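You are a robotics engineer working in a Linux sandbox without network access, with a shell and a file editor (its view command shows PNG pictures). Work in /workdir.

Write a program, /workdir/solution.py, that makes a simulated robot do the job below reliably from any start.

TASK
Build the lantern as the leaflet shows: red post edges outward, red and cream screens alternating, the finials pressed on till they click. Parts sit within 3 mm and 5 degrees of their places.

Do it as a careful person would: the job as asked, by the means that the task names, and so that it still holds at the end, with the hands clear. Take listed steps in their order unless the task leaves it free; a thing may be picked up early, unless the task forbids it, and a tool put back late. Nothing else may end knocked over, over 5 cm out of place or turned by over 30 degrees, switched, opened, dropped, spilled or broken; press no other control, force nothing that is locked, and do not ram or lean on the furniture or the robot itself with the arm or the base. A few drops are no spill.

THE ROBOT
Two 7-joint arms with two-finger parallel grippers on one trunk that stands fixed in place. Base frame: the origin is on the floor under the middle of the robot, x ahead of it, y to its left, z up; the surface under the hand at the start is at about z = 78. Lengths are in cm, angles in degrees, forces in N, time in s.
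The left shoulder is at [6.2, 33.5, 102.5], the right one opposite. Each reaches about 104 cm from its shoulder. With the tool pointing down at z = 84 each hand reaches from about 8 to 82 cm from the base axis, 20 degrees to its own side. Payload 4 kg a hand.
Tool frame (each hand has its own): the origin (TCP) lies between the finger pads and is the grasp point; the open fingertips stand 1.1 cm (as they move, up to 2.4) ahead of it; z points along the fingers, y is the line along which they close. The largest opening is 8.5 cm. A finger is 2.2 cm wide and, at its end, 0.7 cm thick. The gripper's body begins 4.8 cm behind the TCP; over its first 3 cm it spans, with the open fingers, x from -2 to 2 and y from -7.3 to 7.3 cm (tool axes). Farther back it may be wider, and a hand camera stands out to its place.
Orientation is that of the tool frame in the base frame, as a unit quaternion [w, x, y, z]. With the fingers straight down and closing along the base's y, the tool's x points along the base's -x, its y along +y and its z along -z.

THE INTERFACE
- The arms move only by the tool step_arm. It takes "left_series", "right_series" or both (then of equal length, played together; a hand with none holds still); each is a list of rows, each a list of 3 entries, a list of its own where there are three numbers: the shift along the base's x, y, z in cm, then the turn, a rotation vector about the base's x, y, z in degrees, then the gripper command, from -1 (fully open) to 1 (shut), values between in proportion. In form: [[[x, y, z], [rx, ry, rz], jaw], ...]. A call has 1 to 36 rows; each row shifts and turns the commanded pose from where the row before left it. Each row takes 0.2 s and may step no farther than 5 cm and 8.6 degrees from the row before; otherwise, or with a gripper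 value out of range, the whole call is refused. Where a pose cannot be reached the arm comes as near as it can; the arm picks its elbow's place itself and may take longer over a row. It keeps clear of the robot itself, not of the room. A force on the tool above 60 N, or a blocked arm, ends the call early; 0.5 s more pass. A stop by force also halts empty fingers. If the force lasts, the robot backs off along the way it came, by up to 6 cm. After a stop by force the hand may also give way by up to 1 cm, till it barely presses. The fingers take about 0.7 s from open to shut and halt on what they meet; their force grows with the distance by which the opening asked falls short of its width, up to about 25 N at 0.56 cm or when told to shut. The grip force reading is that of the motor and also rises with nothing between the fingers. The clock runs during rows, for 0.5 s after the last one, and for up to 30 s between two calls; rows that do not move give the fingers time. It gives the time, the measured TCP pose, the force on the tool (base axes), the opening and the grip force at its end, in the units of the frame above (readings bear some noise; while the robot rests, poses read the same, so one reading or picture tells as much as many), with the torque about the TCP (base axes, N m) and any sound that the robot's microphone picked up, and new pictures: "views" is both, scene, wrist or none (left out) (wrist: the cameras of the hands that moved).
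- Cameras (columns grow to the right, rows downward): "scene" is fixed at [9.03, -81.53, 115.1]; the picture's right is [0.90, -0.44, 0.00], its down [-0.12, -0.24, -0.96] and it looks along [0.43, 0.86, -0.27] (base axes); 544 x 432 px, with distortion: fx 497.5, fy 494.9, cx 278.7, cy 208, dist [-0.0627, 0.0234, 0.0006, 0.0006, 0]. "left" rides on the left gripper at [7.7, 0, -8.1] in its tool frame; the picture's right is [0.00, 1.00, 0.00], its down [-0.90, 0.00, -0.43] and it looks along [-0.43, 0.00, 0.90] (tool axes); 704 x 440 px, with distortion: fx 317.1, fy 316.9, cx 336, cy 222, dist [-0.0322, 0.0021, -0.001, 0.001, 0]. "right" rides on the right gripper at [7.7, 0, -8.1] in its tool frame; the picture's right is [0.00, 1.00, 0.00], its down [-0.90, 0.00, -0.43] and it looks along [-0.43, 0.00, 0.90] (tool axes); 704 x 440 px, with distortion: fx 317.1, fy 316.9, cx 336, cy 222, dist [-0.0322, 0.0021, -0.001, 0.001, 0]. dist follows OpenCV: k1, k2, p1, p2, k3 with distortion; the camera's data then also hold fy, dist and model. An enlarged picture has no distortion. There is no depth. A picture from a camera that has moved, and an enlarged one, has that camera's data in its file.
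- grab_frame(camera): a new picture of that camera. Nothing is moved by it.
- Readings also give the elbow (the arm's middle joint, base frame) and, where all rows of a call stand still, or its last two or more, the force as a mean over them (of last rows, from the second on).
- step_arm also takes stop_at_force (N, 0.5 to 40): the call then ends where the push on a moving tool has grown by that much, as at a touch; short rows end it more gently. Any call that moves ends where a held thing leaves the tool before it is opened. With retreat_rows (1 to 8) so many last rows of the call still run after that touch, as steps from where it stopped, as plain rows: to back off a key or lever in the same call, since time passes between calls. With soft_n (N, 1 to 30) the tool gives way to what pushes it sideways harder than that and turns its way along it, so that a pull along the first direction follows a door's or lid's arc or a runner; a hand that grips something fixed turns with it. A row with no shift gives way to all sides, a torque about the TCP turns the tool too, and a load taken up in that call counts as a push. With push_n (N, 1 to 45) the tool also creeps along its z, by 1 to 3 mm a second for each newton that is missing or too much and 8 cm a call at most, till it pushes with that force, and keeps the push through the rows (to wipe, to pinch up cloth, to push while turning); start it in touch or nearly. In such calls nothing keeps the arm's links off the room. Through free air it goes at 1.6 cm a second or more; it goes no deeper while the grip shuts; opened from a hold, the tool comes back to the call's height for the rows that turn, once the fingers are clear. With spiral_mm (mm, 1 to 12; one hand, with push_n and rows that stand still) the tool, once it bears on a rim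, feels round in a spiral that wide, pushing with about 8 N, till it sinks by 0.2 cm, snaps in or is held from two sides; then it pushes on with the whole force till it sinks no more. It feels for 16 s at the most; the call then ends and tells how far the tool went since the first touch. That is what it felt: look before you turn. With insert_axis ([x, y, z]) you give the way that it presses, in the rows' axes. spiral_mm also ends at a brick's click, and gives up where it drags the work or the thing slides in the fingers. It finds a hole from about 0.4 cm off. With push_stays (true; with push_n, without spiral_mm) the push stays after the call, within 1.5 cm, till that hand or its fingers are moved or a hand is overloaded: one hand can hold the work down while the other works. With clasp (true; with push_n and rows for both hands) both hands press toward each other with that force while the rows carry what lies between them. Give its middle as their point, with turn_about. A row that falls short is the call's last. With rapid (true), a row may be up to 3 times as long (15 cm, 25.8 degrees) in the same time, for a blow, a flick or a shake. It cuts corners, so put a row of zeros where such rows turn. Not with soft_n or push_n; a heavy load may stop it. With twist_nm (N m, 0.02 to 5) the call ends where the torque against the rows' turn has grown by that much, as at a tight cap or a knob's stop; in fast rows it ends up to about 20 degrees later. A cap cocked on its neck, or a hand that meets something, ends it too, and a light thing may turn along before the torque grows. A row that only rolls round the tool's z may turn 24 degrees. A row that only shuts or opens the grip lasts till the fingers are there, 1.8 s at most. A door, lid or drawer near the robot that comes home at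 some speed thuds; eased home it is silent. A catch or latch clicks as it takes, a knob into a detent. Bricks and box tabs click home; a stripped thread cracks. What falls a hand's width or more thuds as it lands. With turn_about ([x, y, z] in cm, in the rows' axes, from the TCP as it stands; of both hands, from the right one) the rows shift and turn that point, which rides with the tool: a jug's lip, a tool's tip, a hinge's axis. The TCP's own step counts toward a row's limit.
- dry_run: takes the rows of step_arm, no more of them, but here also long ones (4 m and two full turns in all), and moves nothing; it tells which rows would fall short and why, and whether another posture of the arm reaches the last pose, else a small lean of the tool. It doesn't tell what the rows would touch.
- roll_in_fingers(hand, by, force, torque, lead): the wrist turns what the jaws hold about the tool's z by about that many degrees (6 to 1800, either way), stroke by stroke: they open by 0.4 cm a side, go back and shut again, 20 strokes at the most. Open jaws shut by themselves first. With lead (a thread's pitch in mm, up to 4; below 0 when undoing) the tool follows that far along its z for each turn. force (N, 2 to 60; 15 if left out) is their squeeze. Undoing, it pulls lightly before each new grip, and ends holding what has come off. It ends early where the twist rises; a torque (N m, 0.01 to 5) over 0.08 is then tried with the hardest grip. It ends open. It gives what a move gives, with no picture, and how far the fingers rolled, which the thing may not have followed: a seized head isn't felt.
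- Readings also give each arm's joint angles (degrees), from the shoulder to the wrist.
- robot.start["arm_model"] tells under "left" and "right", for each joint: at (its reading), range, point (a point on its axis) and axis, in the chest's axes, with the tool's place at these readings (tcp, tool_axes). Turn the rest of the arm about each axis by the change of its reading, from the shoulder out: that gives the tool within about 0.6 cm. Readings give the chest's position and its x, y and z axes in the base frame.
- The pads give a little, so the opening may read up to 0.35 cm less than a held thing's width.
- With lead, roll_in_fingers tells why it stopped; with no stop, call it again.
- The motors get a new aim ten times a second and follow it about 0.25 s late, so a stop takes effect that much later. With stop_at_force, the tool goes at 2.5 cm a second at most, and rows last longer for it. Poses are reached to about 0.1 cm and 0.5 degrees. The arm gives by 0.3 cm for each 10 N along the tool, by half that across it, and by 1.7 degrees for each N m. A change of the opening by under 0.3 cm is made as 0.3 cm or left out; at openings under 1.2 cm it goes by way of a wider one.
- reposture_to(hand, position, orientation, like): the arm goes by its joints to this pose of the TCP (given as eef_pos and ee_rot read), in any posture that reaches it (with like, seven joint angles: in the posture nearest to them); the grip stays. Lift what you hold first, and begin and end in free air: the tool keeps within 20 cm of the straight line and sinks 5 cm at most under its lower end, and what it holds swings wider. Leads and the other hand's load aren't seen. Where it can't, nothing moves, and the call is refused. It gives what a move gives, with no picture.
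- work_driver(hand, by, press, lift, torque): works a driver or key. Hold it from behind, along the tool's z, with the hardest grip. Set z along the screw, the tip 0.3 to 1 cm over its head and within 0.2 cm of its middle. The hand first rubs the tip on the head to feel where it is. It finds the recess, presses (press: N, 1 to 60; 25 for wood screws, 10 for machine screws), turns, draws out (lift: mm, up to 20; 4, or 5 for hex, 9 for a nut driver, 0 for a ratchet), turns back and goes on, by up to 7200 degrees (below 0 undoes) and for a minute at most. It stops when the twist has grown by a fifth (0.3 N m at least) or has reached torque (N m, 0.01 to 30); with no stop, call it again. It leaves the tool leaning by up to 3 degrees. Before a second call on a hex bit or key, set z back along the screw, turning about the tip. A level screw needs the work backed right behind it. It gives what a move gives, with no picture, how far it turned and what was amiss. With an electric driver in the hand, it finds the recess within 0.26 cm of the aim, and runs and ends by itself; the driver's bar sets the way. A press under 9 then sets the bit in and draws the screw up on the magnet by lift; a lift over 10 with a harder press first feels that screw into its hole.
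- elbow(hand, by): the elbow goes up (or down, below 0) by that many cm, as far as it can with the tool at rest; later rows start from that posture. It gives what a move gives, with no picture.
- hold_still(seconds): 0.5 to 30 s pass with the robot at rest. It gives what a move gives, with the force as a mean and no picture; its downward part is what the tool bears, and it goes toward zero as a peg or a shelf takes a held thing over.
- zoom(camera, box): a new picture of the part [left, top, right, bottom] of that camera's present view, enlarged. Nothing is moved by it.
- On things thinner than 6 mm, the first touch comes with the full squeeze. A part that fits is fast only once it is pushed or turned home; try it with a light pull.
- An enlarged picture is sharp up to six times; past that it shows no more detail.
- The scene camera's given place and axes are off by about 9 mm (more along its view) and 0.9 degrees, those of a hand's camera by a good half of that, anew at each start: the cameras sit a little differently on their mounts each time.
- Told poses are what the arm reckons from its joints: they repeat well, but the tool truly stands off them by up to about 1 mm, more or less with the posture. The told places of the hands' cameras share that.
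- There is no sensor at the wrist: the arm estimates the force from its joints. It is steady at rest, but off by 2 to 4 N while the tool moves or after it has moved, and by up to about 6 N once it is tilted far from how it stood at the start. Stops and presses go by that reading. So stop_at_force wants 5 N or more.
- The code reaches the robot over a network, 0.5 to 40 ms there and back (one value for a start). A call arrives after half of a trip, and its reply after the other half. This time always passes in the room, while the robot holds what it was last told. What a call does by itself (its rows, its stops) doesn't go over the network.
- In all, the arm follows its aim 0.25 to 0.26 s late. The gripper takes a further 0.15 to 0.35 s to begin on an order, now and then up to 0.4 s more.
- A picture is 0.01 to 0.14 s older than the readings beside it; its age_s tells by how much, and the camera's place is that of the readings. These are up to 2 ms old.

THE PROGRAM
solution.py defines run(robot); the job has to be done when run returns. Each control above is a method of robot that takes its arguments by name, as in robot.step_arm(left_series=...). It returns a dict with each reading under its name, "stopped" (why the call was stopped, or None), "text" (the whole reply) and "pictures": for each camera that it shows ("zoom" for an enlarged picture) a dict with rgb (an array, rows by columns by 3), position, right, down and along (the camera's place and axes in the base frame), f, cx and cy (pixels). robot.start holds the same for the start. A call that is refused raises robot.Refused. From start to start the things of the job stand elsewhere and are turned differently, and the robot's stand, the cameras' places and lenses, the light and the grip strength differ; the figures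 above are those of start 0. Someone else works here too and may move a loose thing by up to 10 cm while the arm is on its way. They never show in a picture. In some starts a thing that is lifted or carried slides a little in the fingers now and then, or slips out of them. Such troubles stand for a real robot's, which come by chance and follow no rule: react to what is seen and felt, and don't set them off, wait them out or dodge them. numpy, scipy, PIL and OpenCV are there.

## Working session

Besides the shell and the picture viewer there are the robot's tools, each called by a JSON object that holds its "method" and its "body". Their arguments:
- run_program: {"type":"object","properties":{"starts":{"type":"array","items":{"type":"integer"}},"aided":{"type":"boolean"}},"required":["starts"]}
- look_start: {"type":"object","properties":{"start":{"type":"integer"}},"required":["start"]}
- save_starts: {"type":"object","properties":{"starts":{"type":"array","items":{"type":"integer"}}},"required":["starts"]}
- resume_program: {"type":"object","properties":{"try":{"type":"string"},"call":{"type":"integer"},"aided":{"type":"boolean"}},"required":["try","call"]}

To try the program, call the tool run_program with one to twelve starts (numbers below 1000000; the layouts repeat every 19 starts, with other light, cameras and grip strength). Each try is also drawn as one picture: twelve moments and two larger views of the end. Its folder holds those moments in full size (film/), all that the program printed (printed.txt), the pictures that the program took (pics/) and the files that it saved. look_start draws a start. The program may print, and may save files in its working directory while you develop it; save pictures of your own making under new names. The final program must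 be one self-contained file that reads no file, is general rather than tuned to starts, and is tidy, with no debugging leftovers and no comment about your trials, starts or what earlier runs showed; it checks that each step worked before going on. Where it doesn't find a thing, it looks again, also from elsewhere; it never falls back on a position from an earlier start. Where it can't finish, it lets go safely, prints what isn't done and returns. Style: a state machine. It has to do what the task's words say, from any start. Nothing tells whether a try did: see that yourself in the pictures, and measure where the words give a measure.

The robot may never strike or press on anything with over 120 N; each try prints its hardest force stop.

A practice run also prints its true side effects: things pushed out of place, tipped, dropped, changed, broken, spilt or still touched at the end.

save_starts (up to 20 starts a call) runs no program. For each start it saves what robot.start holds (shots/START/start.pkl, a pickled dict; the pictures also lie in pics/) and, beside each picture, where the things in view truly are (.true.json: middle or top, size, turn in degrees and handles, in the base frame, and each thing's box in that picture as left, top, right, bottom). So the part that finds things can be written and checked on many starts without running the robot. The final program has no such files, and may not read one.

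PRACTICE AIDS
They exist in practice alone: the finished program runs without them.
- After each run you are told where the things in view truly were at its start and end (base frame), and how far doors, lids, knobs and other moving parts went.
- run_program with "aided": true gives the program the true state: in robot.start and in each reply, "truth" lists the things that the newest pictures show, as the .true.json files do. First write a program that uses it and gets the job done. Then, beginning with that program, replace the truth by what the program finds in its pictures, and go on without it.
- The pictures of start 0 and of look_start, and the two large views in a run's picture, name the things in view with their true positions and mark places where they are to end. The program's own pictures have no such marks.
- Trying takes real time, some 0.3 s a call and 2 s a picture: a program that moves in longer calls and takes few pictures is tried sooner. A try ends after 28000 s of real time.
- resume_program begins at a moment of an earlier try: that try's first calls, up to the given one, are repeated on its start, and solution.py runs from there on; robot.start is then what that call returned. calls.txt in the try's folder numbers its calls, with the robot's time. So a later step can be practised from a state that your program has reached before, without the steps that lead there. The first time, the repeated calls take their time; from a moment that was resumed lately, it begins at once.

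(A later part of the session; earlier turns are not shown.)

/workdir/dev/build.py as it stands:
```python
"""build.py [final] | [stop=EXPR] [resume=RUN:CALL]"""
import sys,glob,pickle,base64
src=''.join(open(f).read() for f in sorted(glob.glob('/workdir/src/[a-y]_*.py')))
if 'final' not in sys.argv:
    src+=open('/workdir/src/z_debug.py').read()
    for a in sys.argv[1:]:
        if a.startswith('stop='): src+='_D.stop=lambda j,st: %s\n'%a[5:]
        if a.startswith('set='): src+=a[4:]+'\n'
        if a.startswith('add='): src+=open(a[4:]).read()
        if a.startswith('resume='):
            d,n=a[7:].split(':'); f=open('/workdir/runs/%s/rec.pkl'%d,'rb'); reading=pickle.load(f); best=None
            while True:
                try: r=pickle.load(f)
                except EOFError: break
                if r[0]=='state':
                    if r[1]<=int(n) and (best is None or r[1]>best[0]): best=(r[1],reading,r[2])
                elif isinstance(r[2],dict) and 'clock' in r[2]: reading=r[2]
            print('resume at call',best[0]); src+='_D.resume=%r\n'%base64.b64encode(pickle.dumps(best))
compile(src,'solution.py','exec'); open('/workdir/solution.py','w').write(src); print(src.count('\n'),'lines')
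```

{"method": "run_program", "body": {"starts": [68,0,1,2,3,4], "aided": true}}

```text
start 68: the program ran to its end; ended at 578 s after 349 calls; force stops 0; side effects: none; picture: runs/028_start68/film.png
truly, at the start (base frame, cm): lantern base middle [39.2, -9.1, 79.3], turned -171.0 degrees; battery candle middle [35.9, 5.4, 82.0], turned 93.0 degrees; top ring middle [40.1, -33.8, 80.5], turned -88.0 degrees; lantern post middle [48.0, 27.1, 86.7], turned -90.0 degrees; lantern screen middle [52.8, -38.4, 84.7], turned -88.0 degrees; lantern post middle [48.0, 20.1, 86.7], turned -90.0 degrees; lantern screen middle [52.4, -28.1, 84.7], turned -88.0 degrees; lantern post middle [48.0, 13.1, 86.7], turned -90.0 degrees; lantern screen middle [56.9, -27.9, 84.7], turned -88.0 degrees; lantern post middle [55.0, 27.1, 86.7], turned -90.0 degrees; lantern screen middle [57.3, -38.3, 84.7], turned -88.0 degrees; lantern post middle [55.0, 20.1, 86.7], turned -90.0 degrees; lantern screen middle [61.8, -38.1, 84.7], turned -88.0 degrees; lantern post middle [55.0, 13.1, 86.7], turned -90.0 degrees; lantern screen middle [61.4, -27.7, 84.7], turned -88.0 degrees; brass finial middle [31.4, 27.9, 79.7], turned -39.0 degrees
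truly, at the end (base frame, cm): lantern base middle [39.2, -9.1, 79.3], turned -171.0 degrees; battery candle middle [39.2, -9.1, 83.2], turned 102.0 degrees; top ring middle [40.0, -33.8, 80.5], turned -87.0 degrees; lantern post middle [31.5, -10.2, 87.0], turned -171.0 degrees; lantern screen middle [32.8, -6.5, 86.6], turned -111.0 degrees; lantern post middle [36.4, -16.4, 87.0], turned -111.0 degrees; lantern screen middle [45.8, -11.5, 86.6], turned -111.0 degrees; lantern post middle [42.1, -1.7, 87.0], turned 69.0 degrees; lantern screen middle [40.4, -15.9, 86.6], turned -171.0 degrees; lantern post middle [47.0, -7.9, 87.0], turned 9.0 degrees; lantern screen middle [38.2, -2.2, 86.6], turned -171.0 degrees; lantern post middle [44.2, -15.2, 87.0], turned -51.0 degrees; lantern screen middle [44.7, -4.7, 86.6], turned -52.0 degrees; lantern post middle [34.3, -2.9, 87.0], turned 128.0 degrees; lantern screen middle [33.8, -13.4, 86.6], turned -51.0 degrees; brass finial middle [31.5, 28.1, 79.7], turned 54.0 degrees
take: the part slipped out of the fingers
not done: ring not in place, finial not in place, finial not in place, finial not in place, finial not in place, finial not in place, finial not in place

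start 0: the program ran to its end; ended at 617 s after 376 calls; force stops 0; side effects: none; picture: runs/028_start0/film.png
truly, at the start (base frame, cm): lantern base middle [44.6, -2.9, 79.3], turned 13.0 degrees; battery candle middle [39.5, 8.4, 80.0], turned -16.0 degrees; top ring middle [40.1, -27.8, 80.5], turned -95.0 degrees; lantern post middle [48.0, 32.1, 86.7], turned -90.0 degrees; lantern screen middle [52.1, -34.0, 84.7], turned -95.0 degrees; lantern post middle [48.0, 25.1, 86.7], turned -90.0 degrees; lantern screen middle [52.9, -23.6, 84.7], turned -95.0 degrees; lantern post middle [48.0, 18.1, 86.7], turned -90.0 degrees; lantern screen middle [57.4, -24.0, 84.7], turned -95.0 degrees; lantern post middle [55.0, 32.1, 86.7], turned -90.0 degrees; lantern screen middle [56.6, -34.3, 84.7], turned -95.0 degrees; lantern post middle [55.0, 25.1, 86.7], turned -90.0 degrees; lantern screen middle [61.1, -34.7, 84.7], turned -95.0 degrees; lantern post middle [55.0, 18.1, 86.7], turned -90.0 degrees; lantern screen middle [61.9, -24.3, 84.7], turned -95.0 degrees; brass finial middle [32.2, 19.0, 79.7], turned -72.0 degrees
truly, at the end (base frame, cm): lantern base middle [44.6, -2.9, 79.3], turned 13.0 degrees; battery candle middle [44.7, -2.9, 83.2], turned 77.0 degrees; top ring middle [40.0, -27.8, 80.5], turned -95.0 degrees; lantern post middle [42.3, -10.5, 87.0], turned -106.0 degrees; lantern screen middle [49.7, 1.9, 86.6], turned -47.0 degrees; lantern post middle [52.3, -1.1, 87.0], turned 13.0 degrees; lantern screen middle [43.1, 3.9, 86.6], turned -167.0 degrees; lantern post middle [39.2, 2.8, 87.0], turned 134.0 degrees; lantern screen middle [38.0, -0.9, 86.6], turned -107.0 degrees; lantern post middle [46.9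, 4.6, 87.0], turned 73.0 degrees; lantern screen middle [51.2, -4.8, 86.6], turned -107.0 degrees; lantern post middle [50.0, -8.6, 87.0], turned -46.0 degrees; lantern screen middle [46.2, -9.6, 86.6], turned 14.0 degrees; lantern post middle [36.9, -4.7, 87.0], turned -167.0 degrees; lantern screen middle [39.5, -7.6, 86.6], turned -47.0 degrees; brass finial middle [32.4, 19.1, 79.7], turned 14.0 degrees
examine: the screen hangs askew
examine: the screen hangs askew
not done: ring not in place, finial not in place, finial not in place, finial not in place, finial not in place, finial not in place, finial not in place

start 1: the program ran to its end; ended at 620 s after 383 calls; force stops 0; side effects: none; picture: runs/028_start1/film.png
truly, at the start (base frame, cm): lantern base middle [52.5, -8.2, 79.3], turned 178.0 degrees; battery candle middle [37.8, 14.6, 82.8], turned -31.0 degrees; top ring middle [45.1, -33.3, 80.5], turned -93.0 degrees; lantern post middle [56.3, 28.2, 86.7], turned -100.0 degrees; lantern screen middle [57.3, -39.3, 84.7], turned -93.0 degrees; lantern post middle [55.1, 21.3, 86.7], turned -100.0 degrees; lantern screen middle [57.9, -28.9, 84.7], turned -93.0 degrees; lantern post middle [53.9, 14.4, 86.7], turned -100.0 degrees; lantern screen middle [62.4, -29.1, 84.7], turned -93.0 degrees; lantern post middle [63.2, 27.0, 86.7], turned -100.0 degrees; lantern screen middle [61.8, -39.5, 84.7], turned -93.0 degrees; lantern post middle [62.0, 20.1, 86.7], turned -100.0 degrees; lantern screen middle [66.3, -39.8, 84.7], turned -93.0 degrees; lantern post middle [60.8, 13.2, 86.7], turned -100.0 degrees; lantern screen middle [66.9, -29.4, 84.7], turned -93.0 degrees; brass finial middle [51.3, 26.9, 79.7], turned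 -92.0 degrees
truly, at the end (base frame, cm): lantern base middle [50.0, -5.1, 79.3], turned 178.0 degrees; battery candle middle [50.1, -5.0, 83.2], turned -122.0 degrees; top ring middle [45.1, -33.3, 80.5], turned -93.0 degrees; lantern post middle [45.9, -11.8, 87.0], turned -122.0 degrees; lantern screen middle [56.1, -1.8, 86.6], turned -61.0 degrees; lantern post middle [53.8, -12.1, 87.0], turned -62.0 degrees; lantern screen middle [56.0, -8.8, 86.6], turned -122.0 degrees; lantern post middle [54.2, 1.5, 87.0], turned 58.0 degrees; lantern screen middle [49.9, -12.1, 86.6], turned 178.0 degrees; lantern post middle [46.3, 1.8, 87.0], turned 118.0 degrees; lantern screen middle [50.3, 1.8, 86.6], turned 178.0 degrees; lantern post middle [57.9, -5.4, 87.0], turned -2.0 degrees; lantern screen middle [44.2, -1.5, 86.6], turned -122.0 degrees; lantern post middle [42.1, -4.9, 87.0], turned 178.0 degrees; lantern screen middle [43.9, -8.3, 86.6], turned -61.0 degrees; brass finial middle [51.3, 26.9, 79.7], turned -92.0 degrees
examine: the screen hangs askew
not done: ring not in place, finial not in place, finial not in place, finial not in place, finial not in place, finial not in place, finial not in place

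start 2: the program ran to its end; ended at 584 s after 356 calls; force stops 0; side effects: none; picture: runs/028_start2/film.png
truly, at the start (base frame, cm): lantern base middle [41.6, -2.2, 79.3], turned 87.0 degrees; battery candle middle [42.4, 17.0, 82.8], turned -156.0 degrees; top ring middle [39.3, -26.0, 80.5], turned -91.0 degrees; lantern post middle [48.0, 32.2, 86.7], turned -90.0 degrees; lantern screen middle [51.7, -31.5, 84.7], turned -91.0 degrees; lantern post middle [48.0, 25.2, 86.7], turned -90.0 degrees; lantern screen middle [52.0, -21.1, 84.7], turned -91.0 degrees; lantern post middle [48.0, 18.2, 86.7], turned -90.0 degrees; lantern screen middle [56.5, -21.2, 84.7], turned -91.0 degrees; lantern post middle [55.0, 32.2, 86.7], turned -90.0 degrees; lantern screen middle [56.2, -31.6, 84.7], turned -91.0 degrees; lantern post middle [55.0, 25.2, 86.7], turned -90.0 degrees; lantern screen middle [60.7, -31.7, 84.7], turned -91.0 degrees; lantern post middle [55.0, 18.2, 86.7], turned -90.0 degrees; lantern screen middle [61.0, -21.3, 84.7], turned -91.0 degrees; brass finial middle [34.0, 33.5, 80.0], turned -90.0 degrees
truly, at the end (base frame, cm): lantern base middle [41.6, -2.2, 79.3], turned 87.0 degrees; battery candle middle [41.6, -2.4, 83.2], turned -159.0 degrees; top ring middle [39.3, -26.0, 80.5], turned -91.0 degrees; lantern post middle [41.2, -10.1, 87.0], turned -93.0 degrees; lantern screen middle [45.4, 3.6, 86.6], turned -33.0 degrees; lantern post middle [48.2, -6.5, 87.0], turned -33.0 degrees; lantern screen middle [48.6, -2.5, 86.6], turned -93.0 degrees; lantern post middle [42.1, 5.6, 87.0], turned 87.0 degrees; lantern screen middle [34.7, -1.8, 86.6], turned -94.0 degrees; lantern post middle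 [34.6, -5.8, 87.0], turned -153.0 degrees; lantern screen middle [38.6, 4.0, 86.6], turned -153.0 degrees; lantern post middle [48.7, 1.3, 87.0], turned 27.0 degrees; lantern screen middle [44.8, -8.4, 86.6], turned -153.0 degrees; lantern post middle [35.1, 2.1, 87.0], turned 147.0 degrees; lantern screen middle [37.8, -8.0, 86.6], turned -33.0 degrees; brass finial middle [34.0, 33.5, 80.0], turned -90.0 degrees
examine: the screen hangs askew
not done: ring not in place, finial not in place, finial not in place, finial not in place, finial not in place, finial not in place, finial not in place

start 3: the program ran to its end; ended at 684 s after 416 calls; force stops 0; side effects: none; picture: runs/028_start3/film.png
truly, at the start (base frame, cm): lantern base middle [51.7, -0.9, 79.3], turned -95.0 degrees; battery candle middle [41.9, 21.9, 82.8], turned 146.0 degrees; top ring middle [40.1, -29.2, 80.5], turned -88.0 degrees; lantern post middle [48.0, 32.1, 86.7], turned -90.0 degrees; lantern screen middle [52.8, -33.9, 84.7], turned -88.0 degrees; lantern post middle [48.0, 25.1, 86.7], turned -90.0 degrees; lantern screen middle [52.4, -23.5, 84.7], turned -88.0 degrees; lantern post middle [48.0, 18.1, 86.7], turned -90.0 degrees; lantern screen middle [56.9, -23.3, 84.7], turned -88.0 degrees; lantern post middle [55.0, 32.1, 86.7], turned -90.0 degrees; lantern screen middle [57.3, -33.7, 84.7], turned -88.0 degrees; lantern post middle [55.0, 25.1, 86.7], turned -90.0 degrees; lantern screen middle [61.8, -33.6, 84.7], turned -88.0 degrees; lantern post middle [55.0, 18.1, 86.7], turned -90.0 degrees; lantern screen middle [61.4, -23.2, 84.7], turned -88.0 degrees; brass finial middle [33.8, 31.6, 79.7], turned -128.0 degrees
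truly, at the end (base frame, cm): lantern base middle [50.4, -1.5, 79.3], turned -95.0 degrees; battery candle middle [50.5, -1.4, 83.2], turned -129.0 degrees; top ring middle [40.0, -29.2, 80.5], turned -88.0 degrees; lantern post middle [49.8, -9.3, 87.0], turned -97.0 degrees; lantern screen middle [53.5, -7.8, 86.6], turned -155.0 degrees; lantern post middle [43.3, -4.9, 87.0], turned -155.0 degrees; lantern screen middle [46.5, -7.1, 86.6], turned -34.0 degrees; lantern post middle [51.1, 6.3, 87.0], turned 86.0 degrees; lantern screen middle [43.5, -0.9, 86.6], turned -95.0 degrees; lantern post middle [56.9, -6.0, 87.0], turned -35.0 degrees; lantern screen middle [57.4, -2.0, 86.6], turned -94.0 degrees; lantern post middle [57.6, 1.9, 87.0], turned 25.0 degrees; lantern screen middle [54.4, 4.2, 86.6], turned -34.0 degrees; lantern post middle [44.0, 3.0, 87.0], turned 144.0 degrees; lantern screen middle [47.6, 4.8, 86.6], turned -154.0 degrees; brass finial middle [33.8, 31.6, 79.7], turned -128.0 degrees
examine: the screen hangs askew
examine: the screen hangs askew
not done: ring not in place, finial not in place, finial not in place, finial not in place, finial not in place, finial not in place, finial not in place

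start 4: the program ran to its end; ended at 595 s after 354 calls; force stops 0; side effects: none; picture: runs/028_start4/film.png
truly, at the start (base frame, cm): lantern base middle [47.3, -2.3, 79.3], turned 7.0 degrees; battery candle middle [41.2, 8.5, 80.6], turned 175.0 degrees; top ring middle [40.2, -25.5, 80.5], turned -94.0 degrees; lantern post middle [48.0, 32.1, 86.7], turned -90.0 degrees; lantern screen middle [52.3, -31.4, 84.7], turned -94.0 degrees; lantern post middle [48.0, 25.1, 86.7], turned -90.0 degrees; lantern screen middle [53.0, -21.1, 84.7], turned -94.0 degrees; lantern post middle [48.0, 18.1, 86.7], turned -90.0 degrees; lantern screen middle [57.5, -21.3, 84.7], turned -94.0 degrees; lantern post middle [55.0, 32.1, 86.7], turned -90.0 degrees; lantern screen middle [56.8, -31.7, 84.7], turned -94.0 degrees; lantern post middle [55.0, 25.1, 86.7], turned -90.0 degrees; lantern screen middle [61.3, -32.0, 84.7], turned -94.0 degrees; lantern post middle [55.0, 18.1, 86.7], turned -90.0 degrees; lantern screen middle [62.0, -21.6, 84.7], turned -94.0 degrees; brass finial middle [34.4, 35.7, 79.7], turned 109.0 degrees
truly, at the end (base frame, cm): lantern base middle [47.3, -2.3, 79.3], turned 7.0 degrees; battery candle middle [47.3, -2.2, 83.2], turned 97.0 degrees; top ring middle [40.1, -25.5, 80.5], turned -93.0 degrees; lantern post middle [55.1, -1.3, 87.0], turned 7.0 degrees; lantern screen middle [40.9, 0.5, 86.6], turned -113.0 degrees; lantern post middle [39.4, -3.2, 87.0], turned -174.0 degrees; lantern screen middle [46.5, 4.7, 86.6], turned -173.0 degrees; lantern post middle [52.0, -8.5, 87.0], turned -52.0 degrees; lantern screen middle [48.2, -9.1, 86.6], turned -173.0 degrees; lantern post middle [44.2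, -9.5, 87.0], turned -113.0 degrees; lantern screen middle [53.6, -4.9, 86.6], turned -113.0 degrees; lantern post middle [42.5, 4.0, 87.0], turned 127.0 degrees; lantern screen middle [52.8, 2.0, 86.6], turned -53.0 degrees; lantern post middle [50.4, 5.0, 87.0], turned 67.0 degrees; lantern screen middle [41.7, -6.4, 86.6], turned -53.0 degrees; brass finial middle [34.6, 35.8, 79.7], turned 21.0 degrees
examine: the screen hangs askew
not done: ring not in place, finial not in place, finial not in place, finial not in place, finial not in place, finial not in place, finial not in place
```

```bash
cd /workdir && for s in 68 0 1 2 3 4; do echo "--- $s"; grep -E "INJECT|fit_hanging|EXAMINE|RELAY|MISS|SETBACK" runs/028_start$s/log.txt | cut -c1-170; done
```

```text
--- 68
     INJECT askew 0.41 0.92 -7.4
--- 0
     INJECT askew 1.97 0.07 9.0
== EXAMINE #213 t324 real478 red screen@30 
      fit_hanging [] 0.95 SCREEN [ 53.9    1.04 102.38] az90 ln9.1 ERR[ 0.07  0.04 -0.1 ] tyaw0.0 ttilt9
== RELAY #216 t327 real488 red screen@30 
     INJECT askew -0.65 2.03 17.5
== EXAMINE #260 t411 real582 red screen@-90 
      fit_hanging [] 0.78 SCREEN [ 42.65 -10.72 100.36] az-70 ln17.3 ERR[ 0.1   0.06 -0.1 ] tyaw-160.0 ttilt17
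== RELAY #263 t415 real592 red screen@-90 
--- 1
     INJECT askew -2.25 0.70 9.8
== EXAMINE #275 t430 real643 red screen@-90 
      fit_hanging [] 0.82 SCREEN [ 49.09 -12.07 101.19] az-90 ln9.2 ERR[0.03 0.03 0.02] tyaw-180.0 ttilt9
== RELAY #278 t432 real652 red screen@-90 
      withdraw [] MISS 1 sunk 0.00 falls {np.float64(0.02): np.float64(0.0)}
--- 2
     INJECT askew -3.69 1.66 17.2
== EXAMINE #324 t521 real766 cream screen@-150 
      fit_hanging [] 0.84 SCREEN [38.54 -8.6  99.92] az70 ln16.9 ERR[ 0.22 -0.03  0.06] tyaw-20.0 ttilt17
== RELAY #327 t524 real776 cream screen@-150 
--- 3
      withdraw [] MISS 1 sunk 0.00 falls {np.float64(0.29): np.float64(0.03)}
      withdraw [] MISS 2 sunk 0.29 falls {np.float64(0.34): np.float64(0.0)}
== EXAMINE #288 t463 real686 red screen@150 
      fit_hanging [] 0.90 SCREEN [ 43.47  -2.2  102.18] az-70 ln0.1 ERR[-0.02  0.01  0.08] tyaw-160.0 ttilt0
     INJECT askew 2.80 0.40 2.0
== EXAMINE #319 t514 real766 cream screen@-30 
      fit_hanging [] 0.83 SCREEN [ 54.9   -5.16 101.96] az-50 ln1.5 ERR[-0.08  0.04  0.06] tyaw-140.0 ttilt2
== RELAY #322 t518 real777 cream screen@-30 
     INJECT askew -2.68 0.08 15.0
== EXAMINE #386 t628 real933 cream screen@-150 
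      fit_hanging [] 0.84 SCREEN [ 47.13  -7.7  101.65] az70 ln14.5 ERR[-0.06  0.08  0.06] tyaw-20.0 ttilt15
== RELAY #389 t630 real942 cream screen@-150 
--- 4
     INJECT askew 1.63 0.22 6.6
== EXAMINE #237 t382 real531 red screen@-90 
      fit_hanging [] 0.80 SCREEN [ 44.36  -9.42 102.18] az-90 ln7.0 ERR[ 0.07 -0.   -0.06] tyaw-180.0 ttilt7
== RELAY #240 t385 real541 red screen@-90 
```

```bash
cd /workdir && grep -n -A42 "INJECT askew" runs/028_start68/log.txt | cut -c1-200
```

```text
382:     INJECT askew 0.41 0.92 -7.4
383-  #231 t374 step r 1  [52.76, -37.9, 88.87] F [0.7, -0.2, -0.6] o 0.39 
384-  #232 t376 step r 6 {'stop_at_force': 25} [52.73, -37.92, 91.91] F [-0.4, 0.2, -1.0] o 0.39 
385-  #233 t377 step r 3  [52.75, -37.92, 94.92] F [0.3, -0.3, -0.4] o 0.0 ['stopped in row 3 (right hand): the held thing left the tool; the commanded pose is now the measured one']
386-== RECOVER #233 t377 real561 red screen@-90 
387-== NEXT #233 t377 real561 red screen@-90 
388-== CHOOSE #233 t377 real561 red screen@-90 
389-  #234 t379 step r 1  [52.75, -37.92, 94.91] F [0.3, -0.4, -0.6] o 8.53 
390-  #236 t380 step r 6  [49.63, -31.11, 103.49] F [0.7, -2.2, -0.3] o 8.53 
391-  #237 grab_frame
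392-  #239 t384 step r 18  [60.59, -39.21, 103.43] F [0.5, -1.0, 0.3] o 8.53 
393-  #240 grab_frame
394-  #242 t389 step r 18  [48.06, -44.66, 103.48] F [-0.1, -0.5, -0.5] o 8.53 
395-  #243 grab_frame
396-      fit_racked [] 0.78 SCREEN [ 52.74 -38.68  78.79] az3 ln2.2 ERR[-0.13  0.13 -0.01] tyaw-87.0 ttilt2
397-      fit_racked [] 0.21 SCREEN [ 61.68 -38.05  78.8 ] az3 ln0.6 ERR[4.32 0.14 0.  ] tyaw-87.0 ttilt0
398-      spot_racked [] [('cream', 3), ('cream', 3), ('cream', 3), ('red', 3), ('red', 3)]
399-      spot_fallen [] []
400-== TAKE #243 t389 real575 red screen@-90 SCREEN [ 56.66 -27.73  78.78] az3 ln0.1 ERR[-0.25  0.08 -0.02] tyaw-87.0 ttilt0 tool [ 56.65 -27.72  87.98] fingers [ 0. -0. -1.] cost 0.0 direct True
401-  #245 t397 step r 30  [56.63, -27.69, 94.99] F [0.0, -1.6, 0.5] o 1.69 
402-  #246 grab_frame
403-  #247 zoom
404-      fit_loose [] 0.93 SCREEN [ 56.66 -27.82  78.78] az3 ln0.4 ERR[-0.2  -0.02 -0.02] tyaw-87.0 ttilt0
405-      confirm [] SCREEN [ 56.66 -27.82  78.78] az3 ln0.4 ERR[-0.2  -0.02 -0.02] tyaw-87.0 ttilt0 moved [ 0.   -0.09 -0.  ]
406-  #248 t398 step r 4  [56.78, -27.85, 93.7] F [0.1, -0.2, 1.5] o 1.69 
407-  #249 t402 step r 10 {'stop_at_force': 8.0} [56.7, -27.85, 87.94] F [0.2, 0.2, -1.3] o 1.69 
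408-  #250 t403 step r 1  [56.75, -27.85, 87.95] F [1.6, 0.6, -1.2] o 0.39 
409-  #251 t405 step r 6 {'stop_at_force': 25} [56.69, -27.88, 90.96] F [-0.4, -1.2, -1.0] o 0.39 
410-== CARRY #251 t405 real590 red screen@-90 
411-  #253 t410 step r 24  [39.06, -16.2, 109.37] F [0.4, -1.3, 0.3] o 0.39 
412-== ALIGN #253 t410 real596 red screen@-90 
413-  #254 grab_frame
414-  #255 zoom
415-  #256 zoom
416-      see_load [0.83] ('SCREEN [ 39.09 -16.19 100.2 ] az-81 ln0.3 ERR[-0.13  0.02 -0.  ] tyaw-171.0 ttilt1', 'fall 0.00', 'slid', array([-0.  , -0.03, -0.03]), array([ 0.1 , -0.  , -0.15]))
417-      refit_base [0.76] (True, 'BASE [39.05 -9.08 80.7 ] az9 ln0.0 ERR[-0.15  0.02  0.05] tyaw-171.0 ttilt0')
418-     TRUE SLIDE 0.00
419-== INSERT #256 t410 real600 red screen@-90 
420-  #257 t412 step r 2  [40.18, -15.99, 109.38] F [0.7, -1.2, -0.5] o 0.39 
421-  #258 t415 step r 9 {'stop_at_force': 8.0} [40.2, -15.97, 104.69] F [0.0, -1.1, 1.0] o 0.39 
422-      lower [] h 14.82 foot [ 0.02 -0.02]
423-  #259 t421 step r 25 {'stop_at_force': 6.0} [40.16, -15.89, 100.98] F [-0.6, -2.4, -0.6] o 0.39 
424-      lower [] h 11.11 foot [-0.02  0.06]
```

```bash
cd /workdir
python3 /tmp/unused.py 2>&1 | tail -5; python3 dev/build.py
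```

```text
arg unused fallen middle 1713
arg unused grasps part 1765
arg unused persistent_id s 2852
UNDEFINED self top
UNDEFINED seat top
2985 lines
```

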